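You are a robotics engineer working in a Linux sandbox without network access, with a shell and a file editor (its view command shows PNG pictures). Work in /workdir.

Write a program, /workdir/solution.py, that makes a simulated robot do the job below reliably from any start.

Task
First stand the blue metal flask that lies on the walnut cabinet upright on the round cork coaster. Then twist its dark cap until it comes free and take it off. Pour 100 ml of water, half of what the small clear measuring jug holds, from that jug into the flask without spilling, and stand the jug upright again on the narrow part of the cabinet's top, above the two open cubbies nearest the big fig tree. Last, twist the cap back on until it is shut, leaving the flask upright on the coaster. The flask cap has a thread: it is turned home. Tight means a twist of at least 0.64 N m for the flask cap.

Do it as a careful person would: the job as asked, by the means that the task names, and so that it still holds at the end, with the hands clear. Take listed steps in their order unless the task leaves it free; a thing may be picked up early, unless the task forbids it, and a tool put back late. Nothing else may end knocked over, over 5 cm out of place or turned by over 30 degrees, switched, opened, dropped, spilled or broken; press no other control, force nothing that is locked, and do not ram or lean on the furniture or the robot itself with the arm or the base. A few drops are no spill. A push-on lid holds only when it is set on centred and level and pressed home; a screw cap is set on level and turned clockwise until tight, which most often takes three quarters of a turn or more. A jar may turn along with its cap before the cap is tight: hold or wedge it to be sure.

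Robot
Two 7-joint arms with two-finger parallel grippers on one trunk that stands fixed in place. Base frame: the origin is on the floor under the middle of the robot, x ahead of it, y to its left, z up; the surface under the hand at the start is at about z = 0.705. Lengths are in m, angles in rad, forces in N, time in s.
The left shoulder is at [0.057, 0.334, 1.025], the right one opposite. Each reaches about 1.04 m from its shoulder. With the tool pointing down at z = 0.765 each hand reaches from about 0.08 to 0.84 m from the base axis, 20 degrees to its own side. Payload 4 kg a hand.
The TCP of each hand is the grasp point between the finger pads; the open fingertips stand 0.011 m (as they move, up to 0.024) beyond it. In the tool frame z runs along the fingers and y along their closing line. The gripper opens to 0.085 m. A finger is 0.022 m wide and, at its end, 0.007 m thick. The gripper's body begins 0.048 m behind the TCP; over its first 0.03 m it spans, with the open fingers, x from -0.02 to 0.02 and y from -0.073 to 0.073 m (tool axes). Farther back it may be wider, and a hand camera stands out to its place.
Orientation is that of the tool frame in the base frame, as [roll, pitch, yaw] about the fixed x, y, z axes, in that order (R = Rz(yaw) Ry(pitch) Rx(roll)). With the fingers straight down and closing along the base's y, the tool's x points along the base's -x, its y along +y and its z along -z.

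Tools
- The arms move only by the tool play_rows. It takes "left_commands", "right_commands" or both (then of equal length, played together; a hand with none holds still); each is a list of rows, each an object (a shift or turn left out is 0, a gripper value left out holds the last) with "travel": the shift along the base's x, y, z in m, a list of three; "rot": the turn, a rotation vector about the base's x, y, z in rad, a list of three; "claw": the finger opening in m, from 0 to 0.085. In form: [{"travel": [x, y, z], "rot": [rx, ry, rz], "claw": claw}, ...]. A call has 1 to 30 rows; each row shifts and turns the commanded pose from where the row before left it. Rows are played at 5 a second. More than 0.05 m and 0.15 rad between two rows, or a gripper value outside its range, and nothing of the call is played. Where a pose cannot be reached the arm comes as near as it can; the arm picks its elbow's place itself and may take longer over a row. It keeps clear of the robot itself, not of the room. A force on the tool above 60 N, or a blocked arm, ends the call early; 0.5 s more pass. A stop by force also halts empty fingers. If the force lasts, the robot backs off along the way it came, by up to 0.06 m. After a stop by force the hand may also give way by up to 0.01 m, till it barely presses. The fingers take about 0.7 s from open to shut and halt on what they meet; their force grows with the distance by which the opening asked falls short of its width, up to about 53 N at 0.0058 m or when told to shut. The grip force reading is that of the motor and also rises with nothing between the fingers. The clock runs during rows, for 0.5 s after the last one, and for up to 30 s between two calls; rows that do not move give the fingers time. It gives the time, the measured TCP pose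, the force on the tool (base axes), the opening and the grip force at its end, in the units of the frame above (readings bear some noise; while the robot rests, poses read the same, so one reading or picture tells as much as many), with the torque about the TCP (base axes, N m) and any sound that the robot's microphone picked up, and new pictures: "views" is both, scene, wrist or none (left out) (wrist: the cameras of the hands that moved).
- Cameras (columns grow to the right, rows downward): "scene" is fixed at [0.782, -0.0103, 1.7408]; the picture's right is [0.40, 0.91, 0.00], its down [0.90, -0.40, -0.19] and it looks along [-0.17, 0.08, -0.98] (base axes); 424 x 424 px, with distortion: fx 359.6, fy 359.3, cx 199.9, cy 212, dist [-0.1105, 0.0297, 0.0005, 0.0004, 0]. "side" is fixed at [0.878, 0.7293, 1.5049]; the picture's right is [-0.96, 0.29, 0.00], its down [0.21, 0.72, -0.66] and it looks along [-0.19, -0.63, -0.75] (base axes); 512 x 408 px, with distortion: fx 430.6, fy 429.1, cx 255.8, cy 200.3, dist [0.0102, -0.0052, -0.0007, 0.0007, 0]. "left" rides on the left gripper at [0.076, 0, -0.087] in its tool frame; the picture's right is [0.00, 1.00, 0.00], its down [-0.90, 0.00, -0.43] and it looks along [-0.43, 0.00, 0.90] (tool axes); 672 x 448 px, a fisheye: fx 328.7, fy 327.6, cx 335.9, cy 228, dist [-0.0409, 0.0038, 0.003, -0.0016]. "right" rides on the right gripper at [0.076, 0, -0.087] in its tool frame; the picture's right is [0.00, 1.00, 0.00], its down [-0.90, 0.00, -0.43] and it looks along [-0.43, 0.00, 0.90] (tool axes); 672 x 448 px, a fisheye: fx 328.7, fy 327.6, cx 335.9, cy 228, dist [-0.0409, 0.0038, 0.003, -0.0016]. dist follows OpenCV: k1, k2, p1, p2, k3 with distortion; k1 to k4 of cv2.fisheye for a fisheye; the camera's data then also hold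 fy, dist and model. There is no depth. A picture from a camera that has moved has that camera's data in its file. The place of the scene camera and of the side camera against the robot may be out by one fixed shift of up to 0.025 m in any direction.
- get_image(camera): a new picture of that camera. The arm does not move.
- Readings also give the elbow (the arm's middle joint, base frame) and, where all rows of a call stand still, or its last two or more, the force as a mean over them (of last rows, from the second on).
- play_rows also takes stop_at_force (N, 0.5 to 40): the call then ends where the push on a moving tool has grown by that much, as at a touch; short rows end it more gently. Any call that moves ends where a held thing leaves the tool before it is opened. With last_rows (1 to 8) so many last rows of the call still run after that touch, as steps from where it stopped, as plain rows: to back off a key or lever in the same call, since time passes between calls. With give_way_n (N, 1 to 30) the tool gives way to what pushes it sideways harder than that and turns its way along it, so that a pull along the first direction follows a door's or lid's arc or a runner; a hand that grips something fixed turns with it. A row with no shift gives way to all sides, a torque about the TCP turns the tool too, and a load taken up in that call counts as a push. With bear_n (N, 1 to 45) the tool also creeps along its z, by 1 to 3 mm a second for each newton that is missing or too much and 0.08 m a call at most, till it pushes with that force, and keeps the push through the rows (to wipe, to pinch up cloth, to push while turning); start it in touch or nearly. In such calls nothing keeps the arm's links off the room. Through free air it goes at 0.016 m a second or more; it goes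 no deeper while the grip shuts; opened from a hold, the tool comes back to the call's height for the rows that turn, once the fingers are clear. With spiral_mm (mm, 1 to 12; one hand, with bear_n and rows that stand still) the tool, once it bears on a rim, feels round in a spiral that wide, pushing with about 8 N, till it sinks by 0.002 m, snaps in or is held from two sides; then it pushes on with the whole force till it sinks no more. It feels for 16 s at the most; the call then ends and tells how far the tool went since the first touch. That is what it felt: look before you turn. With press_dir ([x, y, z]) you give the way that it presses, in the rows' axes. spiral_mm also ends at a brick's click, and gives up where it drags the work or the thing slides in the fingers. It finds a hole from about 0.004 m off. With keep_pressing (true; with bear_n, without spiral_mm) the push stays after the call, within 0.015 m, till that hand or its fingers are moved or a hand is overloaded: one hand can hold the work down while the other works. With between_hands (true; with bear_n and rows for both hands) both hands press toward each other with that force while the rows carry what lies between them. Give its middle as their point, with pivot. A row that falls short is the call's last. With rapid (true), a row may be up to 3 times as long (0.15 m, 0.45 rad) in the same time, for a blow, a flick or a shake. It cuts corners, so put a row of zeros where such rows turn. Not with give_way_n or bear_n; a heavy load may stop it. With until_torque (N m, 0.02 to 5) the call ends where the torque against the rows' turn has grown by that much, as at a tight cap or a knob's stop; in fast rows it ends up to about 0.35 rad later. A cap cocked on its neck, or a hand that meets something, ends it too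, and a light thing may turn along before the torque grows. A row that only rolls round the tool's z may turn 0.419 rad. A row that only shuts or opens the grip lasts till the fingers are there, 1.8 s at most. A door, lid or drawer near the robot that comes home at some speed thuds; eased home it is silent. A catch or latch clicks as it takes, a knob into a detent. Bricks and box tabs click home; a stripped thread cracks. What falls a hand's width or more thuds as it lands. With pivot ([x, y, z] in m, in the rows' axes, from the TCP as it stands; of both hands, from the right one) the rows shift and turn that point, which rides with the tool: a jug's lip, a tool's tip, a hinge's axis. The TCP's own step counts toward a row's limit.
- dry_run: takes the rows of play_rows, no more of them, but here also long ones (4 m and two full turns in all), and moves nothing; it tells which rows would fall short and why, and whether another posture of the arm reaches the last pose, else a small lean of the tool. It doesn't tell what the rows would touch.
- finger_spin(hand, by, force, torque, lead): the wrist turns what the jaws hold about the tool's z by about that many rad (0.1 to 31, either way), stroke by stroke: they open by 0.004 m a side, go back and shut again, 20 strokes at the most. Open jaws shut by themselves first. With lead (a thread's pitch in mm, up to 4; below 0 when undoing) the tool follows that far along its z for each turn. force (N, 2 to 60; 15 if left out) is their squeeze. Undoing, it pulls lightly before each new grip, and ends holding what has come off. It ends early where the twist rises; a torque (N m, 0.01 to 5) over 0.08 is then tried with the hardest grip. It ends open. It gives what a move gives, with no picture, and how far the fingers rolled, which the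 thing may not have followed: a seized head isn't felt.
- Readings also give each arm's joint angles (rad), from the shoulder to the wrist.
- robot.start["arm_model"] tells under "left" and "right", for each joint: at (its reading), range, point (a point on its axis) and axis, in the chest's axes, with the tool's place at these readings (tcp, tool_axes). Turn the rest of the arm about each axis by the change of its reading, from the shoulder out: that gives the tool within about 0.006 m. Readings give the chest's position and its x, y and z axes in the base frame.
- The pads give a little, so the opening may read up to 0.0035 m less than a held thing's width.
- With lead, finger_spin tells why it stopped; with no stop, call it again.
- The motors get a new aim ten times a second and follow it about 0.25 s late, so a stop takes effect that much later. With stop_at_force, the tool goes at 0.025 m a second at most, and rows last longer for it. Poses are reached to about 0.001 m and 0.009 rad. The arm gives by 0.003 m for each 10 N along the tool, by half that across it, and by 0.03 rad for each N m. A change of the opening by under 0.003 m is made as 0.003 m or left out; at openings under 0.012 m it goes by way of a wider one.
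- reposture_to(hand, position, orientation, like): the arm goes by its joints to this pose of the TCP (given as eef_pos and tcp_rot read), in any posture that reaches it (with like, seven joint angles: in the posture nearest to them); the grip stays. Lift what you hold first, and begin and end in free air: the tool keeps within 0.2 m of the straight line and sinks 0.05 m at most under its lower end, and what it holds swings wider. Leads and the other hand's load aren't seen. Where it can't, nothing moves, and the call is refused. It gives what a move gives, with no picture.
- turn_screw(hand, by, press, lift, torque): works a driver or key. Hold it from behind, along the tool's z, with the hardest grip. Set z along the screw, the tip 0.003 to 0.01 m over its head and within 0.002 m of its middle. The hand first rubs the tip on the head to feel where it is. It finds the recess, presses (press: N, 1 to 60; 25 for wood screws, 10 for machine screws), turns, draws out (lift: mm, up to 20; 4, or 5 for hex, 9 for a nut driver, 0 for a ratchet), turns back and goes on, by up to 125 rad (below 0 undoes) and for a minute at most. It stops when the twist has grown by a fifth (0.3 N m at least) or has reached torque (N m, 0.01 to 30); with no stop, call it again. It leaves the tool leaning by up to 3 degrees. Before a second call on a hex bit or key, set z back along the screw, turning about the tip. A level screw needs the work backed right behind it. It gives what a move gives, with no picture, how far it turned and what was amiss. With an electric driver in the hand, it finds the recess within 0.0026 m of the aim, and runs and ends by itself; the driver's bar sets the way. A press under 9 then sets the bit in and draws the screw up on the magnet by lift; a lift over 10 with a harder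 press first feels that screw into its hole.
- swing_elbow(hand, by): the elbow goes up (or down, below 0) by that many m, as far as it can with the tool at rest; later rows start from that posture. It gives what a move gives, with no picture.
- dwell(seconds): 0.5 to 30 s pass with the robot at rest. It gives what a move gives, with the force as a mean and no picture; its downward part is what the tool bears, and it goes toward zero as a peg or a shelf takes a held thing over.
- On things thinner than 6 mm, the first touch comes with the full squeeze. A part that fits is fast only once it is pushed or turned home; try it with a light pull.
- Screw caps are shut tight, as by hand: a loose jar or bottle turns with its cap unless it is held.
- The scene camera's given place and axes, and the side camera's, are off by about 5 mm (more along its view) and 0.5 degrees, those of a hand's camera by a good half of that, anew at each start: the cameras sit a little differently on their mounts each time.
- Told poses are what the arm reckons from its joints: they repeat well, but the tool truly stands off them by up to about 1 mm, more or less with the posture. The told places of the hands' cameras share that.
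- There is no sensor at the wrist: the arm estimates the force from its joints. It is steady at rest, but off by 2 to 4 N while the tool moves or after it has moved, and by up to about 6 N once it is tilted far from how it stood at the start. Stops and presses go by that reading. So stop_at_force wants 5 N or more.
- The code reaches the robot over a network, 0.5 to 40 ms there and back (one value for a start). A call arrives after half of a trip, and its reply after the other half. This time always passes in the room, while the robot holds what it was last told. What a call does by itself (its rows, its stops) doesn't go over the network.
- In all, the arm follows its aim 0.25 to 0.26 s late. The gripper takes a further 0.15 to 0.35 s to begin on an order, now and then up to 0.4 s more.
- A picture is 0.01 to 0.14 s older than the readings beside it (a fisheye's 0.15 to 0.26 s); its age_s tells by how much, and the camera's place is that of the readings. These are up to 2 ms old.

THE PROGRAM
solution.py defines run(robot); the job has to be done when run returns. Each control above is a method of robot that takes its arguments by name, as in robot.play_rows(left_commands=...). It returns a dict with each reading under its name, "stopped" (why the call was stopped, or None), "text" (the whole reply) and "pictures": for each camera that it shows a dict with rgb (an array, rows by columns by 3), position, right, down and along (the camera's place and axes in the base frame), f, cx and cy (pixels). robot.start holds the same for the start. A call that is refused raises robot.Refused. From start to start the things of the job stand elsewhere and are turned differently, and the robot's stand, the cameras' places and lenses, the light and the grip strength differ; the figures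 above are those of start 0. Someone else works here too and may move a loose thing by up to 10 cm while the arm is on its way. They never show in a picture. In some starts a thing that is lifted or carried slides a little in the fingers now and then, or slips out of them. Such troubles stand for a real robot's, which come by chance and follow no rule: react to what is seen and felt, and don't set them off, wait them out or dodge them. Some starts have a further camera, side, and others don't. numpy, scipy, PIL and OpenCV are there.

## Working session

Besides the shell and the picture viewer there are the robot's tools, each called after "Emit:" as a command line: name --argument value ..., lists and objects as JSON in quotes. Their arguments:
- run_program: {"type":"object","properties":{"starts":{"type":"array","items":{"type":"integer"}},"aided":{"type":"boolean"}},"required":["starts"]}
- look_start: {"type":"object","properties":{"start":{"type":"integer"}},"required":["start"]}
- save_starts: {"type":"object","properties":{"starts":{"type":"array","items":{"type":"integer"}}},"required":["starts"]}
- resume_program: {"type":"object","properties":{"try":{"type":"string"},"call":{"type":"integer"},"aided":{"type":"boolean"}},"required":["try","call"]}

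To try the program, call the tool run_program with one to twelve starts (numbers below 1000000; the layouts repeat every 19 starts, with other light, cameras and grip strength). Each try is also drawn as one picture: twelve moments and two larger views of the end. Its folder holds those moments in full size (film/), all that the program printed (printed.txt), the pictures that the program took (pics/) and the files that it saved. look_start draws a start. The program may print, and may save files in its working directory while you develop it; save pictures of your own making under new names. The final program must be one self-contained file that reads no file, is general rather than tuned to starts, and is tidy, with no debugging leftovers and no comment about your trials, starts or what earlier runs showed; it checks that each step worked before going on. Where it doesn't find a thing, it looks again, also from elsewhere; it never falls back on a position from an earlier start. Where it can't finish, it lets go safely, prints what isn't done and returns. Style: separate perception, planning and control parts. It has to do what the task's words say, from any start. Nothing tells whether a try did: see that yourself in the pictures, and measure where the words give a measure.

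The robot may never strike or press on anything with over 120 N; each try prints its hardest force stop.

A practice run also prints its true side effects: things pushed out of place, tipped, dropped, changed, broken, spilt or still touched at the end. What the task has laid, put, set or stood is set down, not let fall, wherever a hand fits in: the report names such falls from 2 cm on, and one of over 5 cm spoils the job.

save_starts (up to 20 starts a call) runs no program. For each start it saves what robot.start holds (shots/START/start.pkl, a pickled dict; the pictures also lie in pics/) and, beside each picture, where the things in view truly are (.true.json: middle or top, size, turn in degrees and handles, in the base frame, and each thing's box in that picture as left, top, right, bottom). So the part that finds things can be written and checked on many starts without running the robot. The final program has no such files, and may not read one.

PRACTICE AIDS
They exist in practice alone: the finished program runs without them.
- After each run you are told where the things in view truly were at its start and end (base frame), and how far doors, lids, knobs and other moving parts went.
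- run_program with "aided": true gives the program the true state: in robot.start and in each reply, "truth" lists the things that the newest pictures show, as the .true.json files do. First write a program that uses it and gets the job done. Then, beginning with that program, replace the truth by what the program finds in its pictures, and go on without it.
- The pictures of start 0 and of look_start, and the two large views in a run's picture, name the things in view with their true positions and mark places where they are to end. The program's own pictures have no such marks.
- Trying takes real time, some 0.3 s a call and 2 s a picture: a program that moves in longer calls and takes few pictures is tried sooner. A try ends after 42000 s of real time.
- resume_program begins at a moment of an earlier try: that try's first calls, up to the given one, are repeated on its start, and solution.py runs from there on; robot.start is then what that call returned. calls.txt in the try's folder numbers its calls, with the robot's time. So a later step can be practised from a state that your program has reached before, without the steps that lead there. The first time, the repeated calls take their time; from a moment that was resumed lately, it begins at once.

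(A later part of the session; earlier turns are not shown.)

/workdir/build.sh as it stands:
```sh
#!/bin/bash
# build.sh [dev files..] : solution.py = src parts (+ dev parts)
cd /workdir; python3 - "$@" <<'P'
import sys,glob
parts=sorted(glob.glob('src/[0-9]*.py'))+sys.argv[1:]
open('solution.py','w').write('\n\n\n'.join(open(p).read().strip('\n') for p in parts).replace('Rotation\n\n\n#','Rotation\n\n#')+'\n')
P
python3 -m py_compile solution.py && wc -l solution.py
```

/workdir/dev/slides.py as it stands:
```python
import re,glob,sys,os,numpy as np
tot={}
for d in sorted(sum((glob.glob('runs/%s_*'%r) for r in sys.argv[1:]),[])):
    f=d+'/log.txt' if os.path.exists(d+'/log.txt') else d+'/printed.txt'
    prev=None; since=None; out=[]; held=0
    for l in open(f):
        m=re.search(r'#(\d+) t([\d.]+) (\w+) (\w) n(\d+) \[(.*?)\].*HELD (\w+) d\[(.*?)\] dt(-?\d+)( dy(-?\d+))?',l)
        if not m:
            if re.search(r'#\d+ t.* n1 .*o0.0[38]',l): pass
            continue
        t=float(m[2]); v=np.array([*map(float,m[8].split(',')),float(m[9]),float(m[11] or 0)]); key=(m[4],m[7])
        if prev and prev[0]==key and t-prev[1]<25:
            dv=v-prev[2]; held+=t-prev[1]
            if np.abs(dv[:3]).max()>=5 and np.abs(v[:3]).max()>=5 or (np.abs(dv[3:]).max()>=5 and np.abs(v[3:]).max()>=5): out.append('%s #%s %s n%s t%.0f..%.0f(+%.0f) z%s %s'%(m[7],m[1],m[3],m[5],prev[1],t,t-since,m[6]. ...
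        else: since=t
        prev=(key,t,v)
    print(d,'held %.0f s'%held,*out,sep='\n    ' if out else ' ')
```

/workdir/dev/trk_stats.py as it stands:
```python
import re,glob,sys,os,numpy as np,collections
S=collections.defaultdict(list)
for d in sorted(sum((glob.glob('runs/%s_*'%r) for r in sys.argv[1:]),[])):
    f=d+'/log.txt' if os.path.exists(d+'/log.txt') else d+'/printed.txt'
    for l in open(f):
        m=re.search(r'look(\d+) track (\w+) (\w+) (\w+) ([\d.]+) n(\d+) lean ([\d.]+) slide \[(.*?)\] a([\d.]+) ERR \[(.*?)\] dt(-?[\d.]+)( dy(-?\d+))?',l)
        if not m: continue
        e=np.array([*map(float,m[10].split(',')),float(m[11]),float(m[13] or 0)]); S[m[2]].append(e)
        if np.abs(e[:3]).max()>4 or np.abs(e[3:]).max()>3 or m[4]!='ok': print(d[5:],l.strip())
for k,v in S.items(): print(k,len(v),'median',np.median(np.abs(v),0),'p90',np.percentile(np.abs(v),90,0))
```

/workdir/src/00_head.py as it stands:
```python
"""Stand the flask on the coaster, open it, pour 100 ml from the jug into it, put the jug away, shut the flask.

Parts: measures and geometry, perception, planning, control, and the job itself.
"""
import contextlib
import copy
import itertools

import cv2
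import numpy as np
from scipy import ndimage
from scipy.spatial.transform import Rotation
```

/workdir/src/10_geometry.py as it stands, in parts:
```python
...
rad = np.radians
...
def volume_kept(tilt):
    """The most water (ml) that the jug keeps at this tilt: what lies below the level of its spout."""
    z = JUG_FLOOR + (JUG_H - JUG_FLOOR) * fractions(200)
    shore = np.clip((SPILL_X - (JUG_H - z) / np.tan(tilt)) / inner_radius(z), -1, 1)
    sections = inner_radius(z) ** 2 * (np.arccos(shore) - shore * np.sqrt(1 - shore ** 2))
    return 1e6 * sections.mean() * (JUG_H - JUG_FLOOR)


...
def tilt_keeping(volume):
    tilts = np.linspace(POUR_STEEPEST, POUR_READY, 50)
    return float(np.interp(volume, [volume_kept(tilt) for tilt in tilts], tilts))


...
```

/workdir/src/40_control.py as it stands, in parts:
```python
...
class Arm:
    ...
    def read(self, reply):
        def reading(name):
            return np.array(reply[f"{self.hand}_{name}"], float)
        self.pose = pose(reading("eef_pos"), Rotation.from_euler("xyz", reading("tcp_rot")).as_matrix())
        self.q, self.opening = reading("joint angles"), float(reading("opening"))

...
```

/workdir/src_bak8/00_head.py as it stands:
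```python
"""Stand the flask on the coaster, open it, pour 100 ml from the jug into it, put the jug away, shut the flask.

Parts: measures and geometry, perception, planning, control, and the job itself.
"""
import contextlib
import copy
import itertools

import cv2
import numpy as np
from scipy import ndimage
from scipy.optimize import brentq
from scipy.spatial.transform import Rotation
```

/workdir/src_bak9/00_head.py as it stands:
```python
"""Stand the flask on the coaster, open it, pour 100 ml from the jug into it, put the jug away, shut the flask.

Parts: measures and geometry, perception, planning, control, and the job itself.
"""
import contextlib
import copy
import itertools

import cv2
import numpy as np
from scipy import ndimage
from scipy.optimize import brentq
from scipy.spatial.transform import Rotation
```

```bash
cd /workdir && cp -r src src_bak10 && ./build.sh dev/aided.py && cat src/30_plan.py
```

```text
2340 solution.py
# ----------------------------------------------------------------------------------------------
# Planning: kinematics, clearance and the choice of postures
# ----------------------------------------------------------------------------------------------

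class Chain:
    """Kinematics of one arm, on stacks of postures."""

    SWIVELS = rad([0, -25, 25, -50, 50, -75, 75])
    EASY_NM, LIFTS_NM, BEARS_NM = 32.0, 34.3, 36.5

    def __init__(self, start, hand):
        model = start["arm_model"][hand]
        axes, origin = np.array(start["chest axes"], float).T, np.array(start["chest position"], float)
        self.at = np.array(model["at"])
        self.low, self.high = np.array(model["range"]).T
        self.points = np.array(model["point"]) @ axes.T + origin
        self.axes = unit(np.array(model["axis"]) @ axes.T)
        tool_axes = Rotation.from_matrix(axes @ np.array(model["tool_axes"]).T).as_matrix()
        self.tool = pose(axes @ np.array(model["tcp"]) + origin, tool_axes)
        self.cross = np.array([np.cross(np.eye(3), a) for a in self.axes])
        tool, points, straight = (x[0] for x in self.forward(np.zeros((1, 7))))
        self.straight_tool, self.signs = tool[:3, :3], np.sign(straight[::2, 2])
        self.shoulder = np.array([*points[0, :2], points[1, 2]])
        self.inward = -np.sign(self.shoulder[1])
        self.upper, self.fore, self.wrist = np.diff([*points[1::2, 2], tool[2, 3]])

    def forward(self, q):
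        """Tool poses, and a point on and the direction of each joint's axis."""
        angles, n = q - self.at, len(q)
        R, t = np.tile(np.eye(3), (n, 1, 1)), np.zeros((n, 3))
        points, axes = np.empty((n, 7, 3)), np.empty((n, 7, 3))
        for i, K in enumerate(self.cross):
            points[:, i], axes[:, i] = R @ self.points[i] + t, R @ self.axes[i]
            a = angles[:, i, None, None]
            R = R @ (np.eye(3) + np.sin(a) * K + (1 - np.cos(a)) * (K @ K))
            t = points[:, i] - R @ self.points[i]
        T = np.tile(np.eye(4), (n, 1, 1))
        T[:, :3, :3], T[:, :3, 3] = R, t
        return T @ self.tool, points, axes

    def solve(self, q, goals, rounds=3):
        """Least joint motion toward the goals, as the robot makes it; also the miss and the joints' places."""
        for k in range(rounds + 1):
            T, points, axes = self.forward(q)
            E = goals[..., :3, :3] @ np.swapaxes(T[:, :3, :3], 1, 2)
            spin = 0.5 * np.stack([E[:, 2, 1] - E[:, 1, 2], E[:, 0, 2] - E[:, 2, 0], E[:, 1, 0] - E[:, 0, 1]], 1)
            error = np.concatenate([goals[..., :3, 3] - T[:, :3, 3], 0.3 * spin], 1)
            if k == rounds:
                return q, np.linalg.norm(error, axis=1) + (np.trace(E, axis1=1, axis2=2) < 1), points
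            Jt = np.concatenate([np.cross(axes, T[:, None, :3, 3] - points), 0.3 * axes], 2)
            step = (Jt @ np.linalg.solve(np.swapaxes(Jt, 1, 2) @ Jt + 2e-5 * np.eye(6), error[..., None]))[..., 0]
            step *= np.minimum(1, 0.4 / np.maximum(np.abs(step).max(1, keepdims=True), 1e-9))
            q = np.clip(q + step, self.low, self.high)

    def stretch(self, T):
        """Distance from the shoulder to the wrist."""
        return np.linalg.norm(T[..., :3, 3] - self.wrist * T[..., :3, 2] - self.shoulder, axis=-1)

    def postures(self, T):
        """Postures that reach a pose: several places of the elbow, with either set of the wrist."""
        line = T[:3, 3] - self.wrist * T[:3, 2] - self.shoulder
        length = np.clip(np.linalg.norm(line), 0.15, self.upper + self.fore - 1e-3)
        line = unit(line)
        side = unit(np.cross(UP, line))
        along = (self.upper ** 2 - self.fore ** 2 + length ** 2) / (2 * length)
        found = []
        for swivel in self.SWIVELS:
            out = np.cos(swivel) * np.cross(line, side) + np.sin(swivel) * side
            elbow = along * line + np.sqrt(self.upper ** 2 - along ** 2) * out
            a1, q2 = bearing(elbow), np.arccos(elbow[2] / self.upper)
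            R = turn(z=a1) @ turn(y=q2)
            fore = R.T @ unit(length * line - elbow)
            a3, q4 = bearing(fore), np.arccos(np.clip(fore[2], -1, 1))
            M = (R @ turn(z=a3) @ turn(y=q4)).T @ T[:3, :3] @ self.straight_tool.T
            for flip in (1, -1):
                a5, a7 = bearing(flip * M[:2, 2]), np.arctan2(flip * M[2, 1], -flip * M[2, 0])
                q1, q3, q5, q7 = self.signs * [a1, a3, a5, a7]
                found.append([q1, q2, q3, q4, q5, flip * np.arccos(np.clip(M[2, 2], -1, 1)), q7])
        q, miss, _ = self.solve(np.clip(found, self.low, self.high), T, 5)
        return q[miss < 1e-3]

    def crossing(self, joints):
        """How far the elbow stands out toward the other arm."""
        side = unit(np.cross(UP, joints[:, 5] - self.shoulder))
        return self.inward * ((joints[:, 3] - self.shoulder) * side).sum(1) - 0.05

    def strain(self, q, joints, tools, load):
        """Torque (N m) of the arm's and the load's weight about the joint that lifts the upper arm."""
        elbow, wrist, hand = (p - joints[:, 1] for p in (joints[:, 3], joints[:, 5], tools[..., :3, 3]))
        weighted = 19.42 * elbow + 30.29 * wrist + 3.45 * tools[..., :3, 2] + (load.weight if load else 0) * hand
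        return (weighted * ring(1, 0, self.signs[0] * q[:, 0])).sum(1)

    def slack(self, q):
        """Angle left to the nearest joint stop."""
        return np.minimum(q - self.low, self.high - q).min(-1)


def balls(centres, radius):
    centres = np.atleast_2d(np.asarray(centres, float))
    return np.column_stack([centres, np.broadcast_to(radius, len(centres))])


def moved_balls(T, shape):
    return balls(apply(T, shape[:, :3]), shape[:, 3])


def hand_shape(opening):
    """Balls that cover the hand, in the tool frame."""
    y, out = opening / 2, 0.013 * (1 - (opening / FULL_OPEN) ** 2)
    paired = [(0, y + 0.004, out + 0.003, 0.012), (0, y + 0.010, out - 0.025, 0.016),
              (0, 0.7 * y + 0.027, -0.050, 0.019), (0, 0.3 * y + 0.035, -0.085, 0.019), (0.050, 0.024, -0.153, 0.029)]
    single = [(0, 0, -0.075, 0.026), (0, 0, -0.125, 0.040), (0, 0, -0.165, 0.040), (0, 0, -0.21, 0.040),
              (0, 0, -0.26, 0.042), (0.079, 0, -0.100, 0.023), (-0.042, 0, -0.105, 0.025)]
    return np.array(single + [(x, s * y, z, r) for x, y, z, r in paired for s in (1, -1)])


def arm_balls(joints):
    """Centres and radii of balls along the upper arm and the forearm."""
    shoulder, elbow, wrist = (joints[..., i, None, :] for i in (1, 3, 5))
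    f, g = np.linspace(0.2, 1, 6)[:, None], np.linspace(0.2, 1, 5)[:, None]
    centres = np.concatenate([shoulder + f * (elbow - shoulder), elbow + g * (wrist - elbow)], -2)
    return centres, np.array([0.055] * 5 + [0.068] + [0.05] * 4 + [0.06])


def arm_bodies(chain, postures, opening, load=None):
    """Balls that cover a whole arm with its hand and load, in one posture or in several."""
    tools, joints, _ = chain.forward(np.atleast_2d(postures))
    riding = hand_shape(opening) if load is None else np.concatenate([hand_shape(opening), load.balls])
    return np.concatenate([*(balls(*arm_balls(j)) for j in joints), *(moved_balls(T, riding) for T in tools)])


SHAPES = {
    "flask": balls([(0, 0, z) for z in np.linspace(0.02, FLASK_H - 0.02, 7)], 0.039),
    "cap": balls(np.concatenate([ring(0.02, z, around(6)) for z in (0.012, CAP_H - 0.012)]), 0.016),
    "jug": balls(np.concatenate([ring(jug_radius(z) - 0.010, z, around(12)) for z in np.linspace(0.011, 0.137, 6)]
                                + [[(HANDLE_X, 0, z) for z in (0.04, 0.065, 0.09, 0.115)]]
                                + [[(-0.078, 0, 0.127), (0.060, 0, 0.136)]]), 0.012),
}
WEIGHTS = {"flask": 4.0, "cap": 0.4, "jug": 4.0}


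def posts_of(world):
    """What stands or lies on the top, as upright posts: x, y, radius and the height of the upper end."""
    posts = list(world.cabinet.clutter)
    if world.flask is not None and lies(world.flask):
        posts += [(*apply(world.flask, (0, 0, z))[:2], 0.036, TOP_Z + 2 * FLASK_R) for z in np.linspace(0.02, 0.2, 7)]
    elif world.flask is not None:
        x, y, z = world.flask[:3, 3]
        posts += [(x, y, FLASK_R, z + (FLASK_H if world.capped else SHOULDER_H)), (x, y, NECK_R, z + MOUTH_H)]
    if world.cap is not None:
        posts += [(*world.cap[:2, 3], FLASK_R, TOP_Z + CAP_H)]
    if world.jug is not None:
        parts = [(0.0, JUG_RIM_R, JUG_H), (0.045, 0.027, JUG_H), (-0.07, 0.013, 0.137), (-0.089, 0.014, 0.137)]
        posts += [(*apply(world.jug, (x, 0, 0))[:2], r, TOP_Z + h) for x, r, h in parts]
    return np.array(posts)


class Room:
    """What a moving arm has to stay clear of: the wall, the top, the things on it and the other arm."""

    def __init__(self, world, bodies=None):
        self.cabinet, self.posts, self.bodies = world.cabinet, posts_of(world), bodies
        self.wall = world.cabinet.HALF_DEPTH

    def clearance(self, centres, radii, above_top=True):
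        """Least gap of each set of balls (..., n, 3)."""
        free = self.wall - (centres - self.cabinet.origin) @ self.cabinet.back
        if above_top:
            free = np.minimum(free, centres[..., 2] - TOP_Z + 0.008)
        x, y, radius, top = self.posts.T
        out, over = np.hypot(centres[..., :1] - x, centres[..., 1:2] - y) - radius, centres[..., 2:] - top
        free = np.minimum(free, np.where((out > 0) & (over > 0), np.hypot(out, over), np.maximum(out, over)).min(-1))
        if self.bodies is not None:
            c = self.bodies[:, :3]
            squares = (centres ** 2).sum(-1)[..., None] - 2 * centres @ c.T + (c ** 2).sum(-1)
            free = np.minimum(free, (np.sqrt(np.maximum(squares, 0)) - self.bodies[:, 3]).min(-1))
        return (free - radii).min(-1)

    def arm_clearance(self, joints):
        return self.clearance(*arm_balls(joints)) - 0.015


class Leg:
    """A stretch of tool poses, with the grip on what is carried along and the room they move in.

    The hand and the load may have rooms of their own, which leave out what they are meant to come close to.
    An escape may begin closer to things than a route otherwise may, as long as it comes no closer.
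    """

    least_bend = 0.0

    def __init__(self, keys, room, opening, load=None, hand_room=None, load_room=None, aloft=True, escape=False):
        self.keys, self.opening, self.load, self.aloft, self.escape = list(keys), opening, load, aloft, escape
        self.room, self.hand_room, self.load_room = room, hand_room or room, load_room or room

    def reversed(self):
        back = copy.copy(self)
        back.keys = self.keys[::-1]
        return back

    def tool_clearance(self, poses):
        parts = [(hand_shape(self.opening), self.hand_room, True)]
        parts += [(self.load.balls, self.load_room, self.aloft)] if self.load else []
        gaps = [room.clearance(apply(poses, shape[:, :3]), shape[:, 3], aloft) for shape, room, aloft in parts]
        return min(g.min() + self.escape * np.clip(0.013 - g[0], 0, 0.015) for g in gaps)


class Route:
    """Legs that one arm goes through without a change of posture, and how well it can."""

    MIN_GAP, GOOD_GAP, MIN_SLACK, GOOD_SLACK = 0.010, 0.04, 0.08, 0.3

    def __init__(self, legs, cost=0.0, **details):
        self.legs, self.cost = legs, cost
        self.__dict__.update(details)
        self.postures = self.score = self.away = None

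    @property
    def start(self):
        return self.legs[0].keys[0]

    def after(self, leg, **details):
        self.legs = [leg, *self.legs]
        self.__dict__.update(details)
        return self

    def reversed(self):
        back = copy.copy(self)
        back.legs, back.postures = [leg.reversed() for leg in self.legs[::-1]], self.postures[::-1]
        return back

    def rate(self, chain, starts=None, near=None):
        """Picks the best first posture, out of the given ones or of all; False if none gets through."""
        spare = chain.upper + chain.fore - max(chain.stretch(np.array(leg.keys)).max() for leg in self.legs)
        if spare < 0.003:
            return False
        tool_gap, paths = self.GOOD_GAP, []
        for leg in self.legs:
            paths.append(densify(leg.keys, 0.035, 0.16))
            tool_gap = min(tool_gap, leg.tool_clearance(paths[-1]))
            if tool_gap < self.MIN_GAP:
                return False
        q = chain.postures(self.start) if starts is None else np.atleast_2d(starts)
        if not len(q):
            return False
        trace, gaps, fits = [q], [self.legs[0].room.arm_clearance(chain.forward(q)[1])], np.ones(len(q), bool)
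        begun, crossing, worst = starts is not None, np.zeros(len(q)), np.zeros(len(q))
        for leg, path in zip(self.legs, paths):
            for T in path:
                q, miss, joints = chain.solve(q, T)
                strain, lifting = chain.strain(q, joints, T, leg.load), trace[-1][:, 1] - q[:, 1] > 0.005
                fits &= (miss < 1.5e-3) & (np.abs(q - trace[-1]).max(1) < 0.6) & (np.abs(q[:, 5]) >= leg.least_bend)
                fits &= strain < np.where(lifting, chain.LIFTS_NM, chain.BEARS_NM) + 0.4 * begun
                if not fits.any():
                    return False
                crossing, worst = np.maximum(crossing, chain.crossing(joints)), np.maximum(worst, strain)
                trace.append(q)
                gaps.append(leg.room.arm_clearance(joints))
        trace, gaps = np.array(trace), np.array(gaps)
        slacks, jumps, bend = chain.slack(trace), np.abs(np.diff(trace, axis=0)).max(2), np.abs(trace[..., 5]).min(0)
        fits &= gaps.min(0) > np.minimum(self.MIN_GAP, gaps[0] - 0.003 if begun else 1)
        fits &= slacks.min(0) > np.minimum(self.MIN_SLACK, slacks[0] - 0.01 if begun else 1)
        if not fits.any():
            return False
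        score = ((tool_gap + np.minimum(gaps.min(0), self.GOOD_GAP)) / self.GOOD_GAP + min(spare / 0.03, 1)
                 + np.minimum(slacks.min(0) / self.GOOD_SLACK, 1) - np.maximum(0.4 - bend, 0) - 3 * crossing
                 - 0.05 * (jumps + 5 * np.maximum(jumps - 0.3, 0)).sum(0) - 0.3 * np.maximum(worst - chain.EASY_NM, 0))
        away = np.zeros(len(q)) if near is None else 0.08 * np.abs(trace[0] - near).sum(1)
        k = np.argmax(np.where(fits, score - away, -np.inf))
        self.postures, self.score, self.away = trace[:, k], score[k] - self.cost, away[k]
        return True


def best_routes(chain, routes, starts=None, near=None, enough=6):
    """The first few routes that can be gone, best first; the routes come in order of preference."""
    good = list(itertools.islice((r for r in routes if r.rate(chain, starts, near)), enough))
    return sorted(good, key=lambda route: route.away - route.score)


def ranked(routes, count=6):
    """The first few of these rated routes, best first."""
    return sorted(itertools.islice(routes, count), key=lambda route: -route.score)


def best(routes, count=6):
    return next(iter(ranked(routes, count)), None)
```

View /workdir/start0/pics/000_side.png

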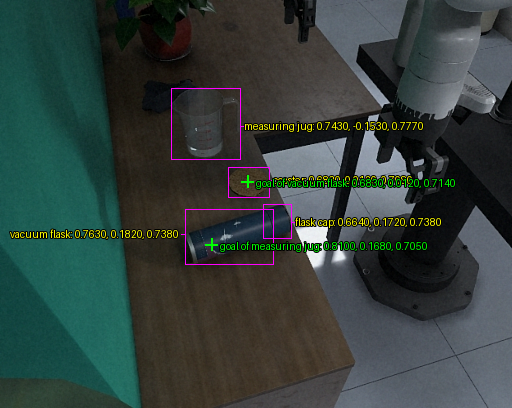

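View /workdir/start0/pics/000_scene.png

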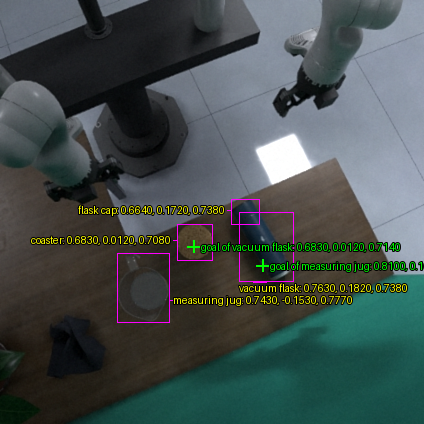

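Emit:
run_program --starts '[57,63,66,67,69,70,71,73,75,65,59,61]' --aided true

```text
start 57: the program ran to its end; ended at 521 s after 248 calls; force stops 0; side effects: none; picture: runs/021_start57/film.png
truly, at the start (base frame, m): vacuum flask middle [0.763, 0.182, 0.738], turned 96.0 degrees; coaster middle [0.683, 0.012, 0.708], turned -175.0 degrees; measuring jug middle [0.743, -0.153, 0.777], turned 179.0 degrees; narrow walnut top top [0.81, 0.168, 0.705], turned -90.0 degrees; flask cap middle [0.664, 0.172, 0.738], turned 96.0 degrees
truly, at the end (base frame, m): vacuum flask middle [0.68, 0.011, 0.812], turned -100.0 degrees; coaster middle [0.686, 0.011, 0.708], turned -175.0 degrees; measuring jug middle [0.865, 0.006, 0.777], turned -66.0 degrees; narrow walnut top top [0.81, 0.168, 0.705], turned -90.0 degrees; flask cap middle [0.68, 0.011, 0.912], turned -44.0 degrees; dark cloth middle [0.804, -0.403, 0.721], its own corners [[0.783, -0.383, 0.706], [0.733, -0.44, 0.721], [0.861, -0.51, 0.706], [0.863, -0.363, 0.706]], 37% lying open
 real 2690 s

start 63: the program ran to its end; ended at 616 s after 355 calls; force stops 0; side effects: none; picture: runs/021_start63/film.png
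truly, at the start (base frame, m): vacuum flask middle [0.863, 0.132, 0.738], turned 96.0 degrees; coaster middle [0.971, -0.07, 0.708], turned -99.0 degrees; measuring jug middle [0.813, -0.185, 0.777], turned -89.0 degrees; narrow walnut top top [0.91, 0.118, 0.705], turned -90.0 degrees
truly, at the end (base frame, m): vacuum flask middle [0.968, -0.067, 0.812], turned -125.0 degrees; coaster middle [0.975, -0.069, 0.708], turned -99.0 degrees; measuring jug middle [0.906, 0.202, 0.777], turned -95.0 degrees; narrow walnut top top [0.91, 0.118, 0.705], turned -90.0 degrees; flask cap middle [0.968, -0.067, 0.912], turned -131.0 degrees; dark cloth middle [0.904, -0.453, 0.721], its own corners [[0.883, -0.433, 0.706], [0.833, -0.49, 0.721], [0.961, -0.56, 0.706], [0.963, -0.413, 0.706]], 37% lying open
 real 2953 s

start 66: the program ran to its end; ended at 655 s after 371 calls; force stops 0; side effects: none; picture: runs/021_start66/film.png
truly, at the start (base frame, m): vacuum flask middle [0.813, 0.082, 0.738], turned 96.0 degrees; coaster middle [0.916, -0.034, 0.708], turned 85.0 degrees; measuring jug middle [0.854, -0.18, 0.777], turned 13.0 degrees; narrow walnut top top [0.86, 0.068, 0.705], turned -90.0 degrees; flask cap middle [0.714, 0.072, 0.738], turned 96.0 degrees
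truly, at the end (base frame, m): vacuum flask middle [0.913, -0.034, 0.812], turned -100.0 degrees; coaster middle [0.915, -0.034, 0.708], turned 85.0 degrees; measuring jug middle [0.82, 0.157, 0.777], turned -55.0 degrees; narrow walnut top top [0.86, 0.068, 0.705], turned -90.0 degrees; flask cap middle [0.913, -0.034, 0.912], turned -29.0 degrees; dark cloth middle [0.854, -0.503, 0.721], its own corners [[0.833, -0.483, 0.706], [0.783, -0.54, 0.721], [0.911, -0.61, 0.706], [0.913, -0.463, 0.706]], 37% lying open
 real 3125 s

start 67: the program ran to its end; ended at 633 s after 360 calls; force stops 0; side effects: none; picture: runs/021_start67/film.png
truly, at the start (base frame, m): vacuum flask middle [0.813, 0.132, 0.738], turned 96.0 degrees; coaster middle [0.957, -0.002, 0.708], turned 113.0 degrees; measuring jug middle [0.892, -0.175, 0.777], turned 21.0 degrees; narrow walnut top top [0.86, 0.118, 0.705], turned -90.0 degrees; flask cap middle [0.714, 0.122, 0.738], turned 96.0 degrees
truly, at the end (base frame, m): vacuum flask middle [0.952, 0.003, 0.812], turned -102.0 degrees; coaster middle [0.959, -0.002, 0.708], turned 113.0 degrees; measuring jug middle [0.862, 0.151, 0.777], turned -71.0 degrees; narrow walnut top top [0.86, 0.118, 0.705], turned -90.0 degrees; flask cap middle [0.952, 0.003, 0.912], turned -48.0 degrees; dark cloth middle [0.854, -0.453, 0.721], its own corners [[0.833, -0.433, 0.706], [0.783, -0.49, 0.721], [0.911, -0.56, 0.706], [0.913, -0.413, 0.706]], 37% lying open
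 real 3068 s

start 69: the program ran to its end; ended at 618 s after 264 calls; force stops 0; side effects: none; picture: runs/021_start69/film.png
truly, at the start (base frame, m): vacuum flask middle [0.516, 0.704, 0.738], turned 141.0 degrees; coaster middle [0.676, 0.695, 0.708], turned -51.0 degrees; measuring jug middle [0.612, 0.522, 0.777], turned 101.0 degrees; narrow walnut top top [0.56, 0.728, 0.705], turned -45.0 degrees; flask cap middle [0.453, 0.627, 0.738], turned 141.0 degrees
truly, at the end (base frame, m): vacuum flask middle [0.675, 0.696, 0.812], turned -123.0 degrees; coaster middle [0.677, 0.695, 0.708], turned -51.0 degrees; measuring jug middle [0.479, 0.808, 0.777], turned 122.0 degrees; narrow walnut top top [0.56, 0.728, 0.705], turned -45.0 degrees; flask cap middle [0.675, 0.696, 0.912], turned -71.0 degrees
truly, parts that move: first walnut drawer slides from 0 (shut) to 270 (open) mm: 0 at the start, 0 to 0 on the way, 0 at the end
 real 3060 s

start 70: the program ran to its end; ended at 472 s after 235 calls; force stops 0; side effects: none; picture: runs/021_start70/film.png
truly, at the start (base frame, m): vacuum flask middle [0.813, 0.082, 0.738], turned 96.0 degrees; coaster middle [0.78, -0.04, 0.708], turned -90.0 degrees; measuring jug middle [0.842, -0.205, 0.777], turned -28.0 degrees; flask cap middle [0.714, 0.072, 0.738], turned 96.0 degrees
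truly, at the end (base frame, m): vacuum flask middle [0.779, -0.043, 0.812], turned -117.0 degrees; coaster middle [0.782, -0.039, 0.708], turned -90.0 degrees; measuring jug middle [0.913, -0.148, 0.777], turned -75.0 degrees; narrow walnut top top [0.86, 0.068, 0.705], turned -90.0 degrees; flask cap middle [0.779, -0.043, 0.912], turned 35.0 degrees; dark cloth middle [0.854, -0.503, 0.721], its own corners [[0.833, -0.483, 0.706], [0.783, -0.54, 0.721], [0.911, -0.61, 0.706], [0.913, -0.463, 0.706]], 37% lying open
 real 2495 s

start 71: the program ran to its end; ended at 475 s after 236 calls; force stops 0; side effects: none; picture: runs/021_start71/film.png
truly, at the start (base frame, m): vacuum flask middle [0.813, 0.132, 0.738], turned 96.0 degrees; coaster middle [0.748, 0.0, 0.708], turned 1.0 degrees; measuring jug middle [0.891, -0.155, 0.777], turned -21.0 degrees; narrow walnut top top [0.86, 0.118, 0.705], turned -90.0 degrees; flask cap middle [0.714, 0.122, 0.738], turned 96.0 degrees
truly, at the end (base frame, m): vacuum flask middle [0.748, 0.001, 0.812], turned -113.0 degrees; coaster middle [0.749, 0.001, 0.708], turned 1.0 degrees; measuring jug middle [0.909, -0.044, 0.777], turned -83.0 degrees; narrow walnut top top [0.86, 0.118, 0.705], turned -90.0 degrees; flask cap middle [0.748, 0.001, 0.912], turned -14.0 degrees; dark cloth middle [0.854, -0.453, 0.721], its own corners [[0.833, -0.433, 0.706], [0.783, -0.49, 0.721], [0.911, -0.56, 0.706], [0.913, -0.413, 0.706]], 37% lying open
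 real 2612 s

start 73: the program ran to its end; ended at 417 s after 208 calls; force stops 0; side effects: none; picture: runs/021_start73/film.png
truly, at the start (base frame, m): vacuum flask middle [0.813, 0.082, 0.738], turned 96.0 degrees; coaster middle [0.738, -0.055, 0.708], turned 164.0 degrees; measuring jug middle [0.831, -0.238, 0.777], turned -130.0 degrees; narrow walnut top top [0.86, 0.068, 0.705], turned -90.0 degrees; flask cap middle [0.714, 0.072, 0.738], turned 96.0 degrees
truly, at the end (base frame, m): vacuum flask middle [0.74, -0.058, 0.812], turned -114.0 degrees; coaster middle [0.74, -0.055, 0.708], turned 165.0 degrees; measuring jug middle [0.918, -0.097, 0.777], turned -74.0 degrees; narrow walnut top top [0.86, 0.068, 0.705], turned -90.0 degrees; flask cap middle [0.74, -0.058, 0.912], turned -111.0 degrees; dark cloth middle [0.854, -0.503, 0.721], its own corners [[0.833, -0.483, 0.706], [0.783, -0.54, 0.721], [0.911, -0.61, 0.706], [0.913, -0.463, 0.706]], 37% lying open
 real 2356 s

start 75: the program ran to its end; ended at 435 s after 217 calls; force stops 0; side effects: none; picture: runs/021_start75/film.png
truly, at the start (base frame, m): vacuum flask middle [0.813, 0.082, 0.738], turned 96.0 degrees; coaster middle [0.757, -0.046, 0.708], turned 74.0 degrees; measuring jug middle [0.814, -0.266, 0.777], turned -105.0 degrees; narrow walnut top top [0.86, 0.069, 0.705], turned -90.0 degrees; flask cap middle [0.714, 0.073, 0.738], turned 96.0 degrees
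truly, at the end (base frame, m): vacuum flask middle [0.752, -0.049, 0.812], turned -99.0 degrees; coaster middle [0.757, -0.046, 0.708], turned 74.0 degrees; measuring jug middle [0.913, -0.147, 0.777], turned -77.0 degrees; narrow walnut top top [0.86, 0.069, 0.705], turned -90.0 degrees; flask cap middle [0.752, -0.049, 0.912], turned 14.0 degrees; dark cloth middle [0.854, -0.503, 0.721], its own corners [[0.834, -0.483, 0.706], [0.783, -0.54, 0.721], [0.911, -0.61, 0.706], [0.913, -0.463, 0.706]], 37% lying open
 real 3368 s

start 65: the program ran to its end; ended at 516 s after 255 calls; force stops 0; side effects: none; picture: runs/021_start65/film.png
truly, at the start (base frame, m): vacuum flask middle [0.763, 0.182, 0.738], turned 96.0 degrees; coaster middle [0.742, -0.064, 0.708], turned 119.0 degrees; measuring jug middle [0.928, -0.123, 0.777], turned 52.0 degrees; narrow walnut top top [0.81, 0.169, 0.705], turned -90.0 degrees; flask cap middle [0.664, 0.173, 0.738], turned 96.0 degrees
truly, at the end (base frame, m): vacuum flask middle [0.74, -0.064, 0.812], turned -115.0 degrees; coaster middle [0.744, -0.064, 0.708], turned 118.0 degrees; measuring jug middle [0.796, 0.126, 0.777], turned 138.0 degrees; narrow walnut top top [0.81, 0.169, 0.705], turned -90.0 degrees; flask cap middle [0.74, -0.064, 0.912], turned -72.0 degrees; dark cloth middle [0.804, -0.403, 0.721], its own corners [[0.784, -0.383, 0.706], [0.733, -0.44, 0.721], [0.861, -0.51, 0.706], [0.863, -0.363, 0.706]], 37% lying open
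 real 2966 s

start 59: the program ran to its end; ended at 507 s after 247 calls; force stops 0; side effects: none; picture: runs/021_start59/film.png
truly, at the start (base frame, m): vacuum flask middle [0.863, 0.132, 0.738], turned 96.0 degrees; coaster middle [0.775, -0.007, 0.708], turned -19.0 degrees; measuring jug middle [0.975, -0.073, 0.777], turned 116.0 degrees; narrow walnut top top [0.91, 0.118, 0.705], turned -90.0 degrees; flask cap middle [0.764, 0.122, 0.738], turned 96.0 degrees
truly, at the end (base frame, m): vacuum flask middle [0.775, -0.007, 0.812], turned -109.0 degrees; coaster middle [0.776, -0.007, 0.708], turned -19.0 degrees; measuring jug middle [0.85, 0.18, 0.777], turned 136.0 degrees; narrow walnut top top [0.91, 0.118, 0.705], turned -90.0 degrees; flask cap middle [0.775, -0.007, 0.912], turned -7.0 degrees; dark cloth middle [0.904, -0.453, 0.721], its own corners [[0.883, -0.433, 0.706], [0.833, -0.49, 0.721], [0.961, -0.56, 0.706], [0.963, -0.413, 0.706]], 37% lying open
 real 2987 s

start 61: the program ran to its end; ended at 556 s after 275 calls; force stops 0; side effects: none; picture: runs/021_start61/film.png
truly, at the start (base frame, m): vacuum flask middle [0.813, 0.132, 0.738], turned 96.0 degrees; coaster middle [0.798, -0.176, 0.708], turned -13.0 degrees; measuring jug middle [0.964, -0.107, 0.777], turned 176.0 degrees; flask cap middle [0.714, 0.122, 0.738], turned 96.0 degrees
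truly, at the end (base frame, m): vacuum flask middle [0.796, -0.176, 0.812], turned -112.0 degrees; coaster middle [0.799, -0.176, 0.708], turned -13.0 degrees; measuring jug middle [0.858, 0.106, 0.777], turned -105.0 degrees; narrow walnut top top [0.86, 0.118, 0.705], turned -90.0 degrees; flask cap middle [0.796, -0.176, 0.912], turned -17.0 degrees; dark cloth middle [0.854, -0.453, 0.721], its own corners [[0.833, -0.433, 0.706], [0.783, -0.49, 0.721], [0.911, -0.56, 0.706], [0.913, -0.413, 0.706]], 37% lying open; pothos in a red pot middle [0.812, -0.712, 0.884], turned -90.0 degrees; plant saucer middle [0.825, -0.71, 0.714], turned -90.0 degrees
 real 2728 s
```

```bash
cd /workdir; for s in 57 63 66 67 69 70 71 73 75 65 59 61; do echo "== $s"; grep -E "gauge|Trouble|Not done|stiff|REFUSED|SOUND" runs/021_start$s/log.txt | cut -c1-160 | grep -v "^  #.*SOUND None" ; grep -c STEP runs/021_start$s/log.txt; done
```

```text
== 57
  look13 gauge right 197.08287274634066 level 31.2
  look15 gauge right 198.2891771311699 level 31.4
  look60 gauge left 92.61730828267758 level 17.5
  look62 gauge left 91.58949711988204 level 17.3
  REFUSED reposture_to it found no way there; nothing moved
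8
== 63
  look13 gauge right 200.21188367515478 level 31.6
  look15 gauge right 200.76221473849571 level 31.7
  look61 gauge left 93.21500918538656 level 17.6
  look63 gauge left 92.7702311295617 level 17.5
8
== 66
  look13 gauge right 198.80203504840608 level 31.5
  look15 gauge right 196.70929155039605 level 31.2
  REFUSED reposture_to it found no way there; nothing moved
  REFUSED reposture_to it found no way there; nothing moved
  REFUSED reposture_to it found no way there; nothing moved
  REFUSED reposture_to it found no way there; nothing moved
  REFUSED reposture_to it found no way there; nothing moved
  look60 gauge left 95.12437130822737 level 17.8
  look62 gauge left 95.15696714721486 level 17.8
  REFUSED reposture_to it found no way there; nothing moved
8
== 67
  look13 gauge right 198.67965667576098 level 31.4
  look15 gauge right 198.88005070596125 level 31.5
  look60 gauge left 96.24695990467347 level 18.0
  look62 gauge left 94.69567245839023 level 17.8
  REFUSED reposture_to it found no way there; nothing moved
8
== 69
  look13 gauge left 197.6949596861598 level 31.3
  look15 gauge left 196.29344828323164 level 31.1
  look62 gauge left 88.07658702649111 level 16.9
  look64 gauge left 89.8877095020647 level 17.1
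7
== 70
  look13 gauge right 198.52724809748497 level 31.4
  look15 gauge right 197.05774801408947 level 31.2
  look60 gauge right 90.8239510708824 level 17.2
  look62 gauge right 90.59981612743776 level 17.2
8
== 71
  look13 gauge right 199.18117294212087 level 31.5
  look15 gauge right 198.45378357342614 level 31.4
  look60 gauge right 90.61059272102324 level 17.2
  look62 gauge right 90.91709493279177 level 17.3
8
== 73
  look13 gauge right 202.32634564260684 level 31.9
  look15 gauge right 198.12151676809424 level 31.4
  look53 gauge right 93.60040850427738 level 17.6
  look55 gauge right 91.95317093046039 level 17.4
7
== 75
  look13 gauge right 202.08668716081456 level 31.9
  look15 gauge right 200.90501646139657 level 31.7
  look53 gauge right 92.83408477020657 level 17.5
  look55 gauge right 91.3308750543423 level 17.3
7
== 65
  look13 gauge right 197.7193325378278 level 31.3
  look15 gauge right 200.86314599561163 level 31.7
  look61 gauge left 93.1187065477201 level 17.6
  look63 gauge left 94.89332748754417 level 17.8
8
== 59
  look13 gauge right 200.85387402177165 level 31.7
  look15 gauge right 200.10983923899934 level 31.6
  look58 gauge left 95.53936919117642 level 17.9
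  look60 gauge left 94.41631542464467 level 17.7
7
== 61
  look13 gauge right 196.39693294285192 level 31.1
  look15 gauge right 197.81764512768208 level 31.3
  REFUSED reposture_to it found no way there; nothing moved
  look57 gauge left 89.85556433538456 level 17.1
  look59 gauge left 90.85544632918253 level 17.2
  REFUSED reposture_to it found no way there; nothing moved
7
```

```bash
cd /workdir && python3 dev/trk_stats.py 021 2>&1 | tail -40; python3 dev/slides.py 021 2>&1 | tail -40
```

```text
021_start63 look50 track jug left NONE 0.33 n251 lean 0.2 slide [0, 0, 3] a2.4 ERR [-1, 1, 1] dt0.2 dy-1 (6.6s)
flask 44 median [0.  0.  1.  0.3 0. ] p90 [1.   1.7  1.   0.77 0.  ]
cap 39 median [1.  0.  0.  0.3 0. ] p90 [1.  1.  1.  0.9 0. ]
jug 90 median [1.  1.  1.  0.4 1. ] p90 [1.   2.   3.   1.05 1.  ]
runs/021_start57 held 239 s
runs/021_start59 held 242 s
runs/021_start61 held 291 s
runs/021_start63 held 378 s
runs/021_start65
    held 250 s
    jug #165 play n23 t330..335(+43) z 0.9078 [-6, -1, 1, 1, 0]
runs/021_start66
    held 393 s
    cap #126 play n5 t231..233(+112) z 0.9686 [-8, 0, -1, 0, 0]
    cap #260 play n14 t486..489(+33) z 0.7443 [-5, 0, 1, 2, 0]
runs/021_start67 held 418 s
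runs/021_start69 held 300 s
runs/021_start70 held 259 s
runs/021_start71 held 254 s
runs/021_start73 held 206 s
runs/021_start75 held 230 s
```

```bash
cd /workdir && cat > /tmp/a.py <<'E'
import sys; sys.path.insert(0,'dev')
src=''.join(open(f).read()+'\n' for f in ['src/00_head.py','src/10_geometry.py'])
exec(src)
t=tilt_keeping(100); print(np.degrees(t), volume_kept(t+rad(.5))-volume_kept(t-rad(.5)), np.degrees(tilt_keeping(200)))
for x in (0.0601,0.0595,0.059,0.0588,0.0585,0.061,0.0612,0.0615):
    SPILL_X=x; print(x, volume_kept(t), np.degrees(tilt_keeping(100)))
E
python3 /tmp/a.py; for s in 57 63 66 67 69 70 71 73 75 65 59 61; do echo "== $s"; grep -B6 -A1 " dwel " runs/021_start$s/log.txt | grep -E "track|dwel" | cut -c1-60,150-330; done
```

```text
73.61244172016428 -13.997274658170639 67.35055155949138
0.0601 99.98236414537251 73.61244172016428
0.0595 105.0443727469646 73.97182040344317
0.059 109.37411472469422 74.27311376116354
0.0588 111.13449055218796 74.39630218846263
0.0585 113.80578823494966 74.58135637419606
0.061 92.66072225754601 73.08288138148579
0.0612 91.07758341694618 72.96727759979618
0.0615 88.73263183212424 72.79353849269859
== 57
  look52 track jug right ok 0.50 n282 lean 0.4 slide [0, 0, 
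  look54 track jug right ok 0.60 n178 lean 54.9 slide [0, 0,
  #156 t334.1 dwel r n0 [0.7246, -0.0877, 1.0783] o0.0100 F[ jug d[0, 0, 1] dt0 dy0 | jug[0.73, -0.075, 0.997] y-59 t74
== 63
  look55 track jug left ok 0.46 n226 lean 55.2 slide [0, 0, 
  #215 t378.2 dwel r n0 [0.7676, -0.3131, 1.2051] o0.0852 F[[0.911, -0.148, 0.998] y-125 t73
== 66
  look52 track jug right ok 0.59 n277 lean 0.6 slide [-1, 0,
  look54 track jug right ok 0.67 n166 lean 54.9 slide [-2, 0
  #200 t370.4 dwel r n0 [0.9204, -0.144, 1.0778] o0.0096 F[-D jug d[1, 0, 0] dt0 dy1 |
== 67
  look52 track jug right ok 0.56 n293 lean 0.8 slide [-1, -1
  look54 track jug right ok 0.59 n216 lean 54.9 slide [1, -1
  #214 t385.4 dwel r n0 [0.9363, -0.1078, 1.0789] o0.0096 F[LD jug d[0, 0, 0] dt0 dy-1 | jug[0.947, -0.098, 0.997] y-94 t73
== 69
  look54 track jug left ok 0.53 n294 lean 0.6 slide [0, 0, -
  look56 track jug left ok 0.53 n191 lean 55.0 slide [0, 0, 
  #150 t367.0 dwel r n0 [0.6148, 0.1155, 1.3093] o0.0852 F[007, 0.769, 0.994] y130 t74
== 70
  look52 track jug right ok 0.48 n273 lean 0.1 slide [1, 1, 
  look54 track jug right ok 0.61 n171 lean 54.9 slide [1, 0,
  #147 t286.4 dwel r n0 [0.8096, -0.1478, 1.0781] o0.0096 F[LD jug d[0, 0, 1] dt0 dy-2 |
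== 71
  look52 track jug right ok 0.45 n271 lean 0.8 slide [0, 0, 
  look54 track jug right ok 0.63 n171 lean 54.7 slide [1, 1,
  #151 t296.7 dwel r n0 [0.7855, -0.1038, 1.0767] o0.0096 F[ug d[0, 0, -1] dt0 dy0 | jug[0.79, -0.092, 0.996] y-64 t74
== 73
  look45 track jug right ok 0.49 n275 lean 0.1 slide [1, 0, 
  look47 track jug right ok 0.62 n178 lean 54.7 slide [-2, 1
  #118 t234.2 dwel r n0 [0.7692, -0.1636, 1.0764] o0.0095 F[jug d[0, -1, -3] dt0 dy0 |
== 75
  look45 track jug right ok 0.45 n273 lean 0.4 slide [0, 0, 
  look47 track jug right ok 0.62 n174 lean 54.8 slide [-1, 1
  #127 t251.1 dwel r n0 [0.7836, -0.1544, 1.0761] o0.0096 F[D jug d[1, -1, -2] dt0 dy0 | jug[0.789, -0.144, 0.995] y-68 t74
== 65
  look55 track jug right ok 0.42 n227 lean 55.0 slide [-3, -
  #164 t330.2 dwel r n0 [0.6951, 0.0303, 1.0799] o0.0097 F[1LD jug d[0, -1, 0] dt0 dy1 | jug[0.702, 0.03, 0.997] y113 t74
== 59
  look52 track jug right ok 0.48 n200 lean 54.8 slide [0, 0,
  #158 t328.6 dwel r n0 [0.72, 0.0912, 1.0771] o0.0095 F[-1. jug d[0, 0, -1] dt0 dy-2 |
== 61
  look49 track jug right ok 0.53 n278 lean 0.4 slide [0, 0, 
  look51 track jug right ok 0.60 n171 lean 54.8 slide [0, -1
  #172 t348.2 dwel r n0 [0.7849, -0.2851, 1.0793] o0.0096 F[jug d[0, 1, -1] dt0 dy0 |
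```

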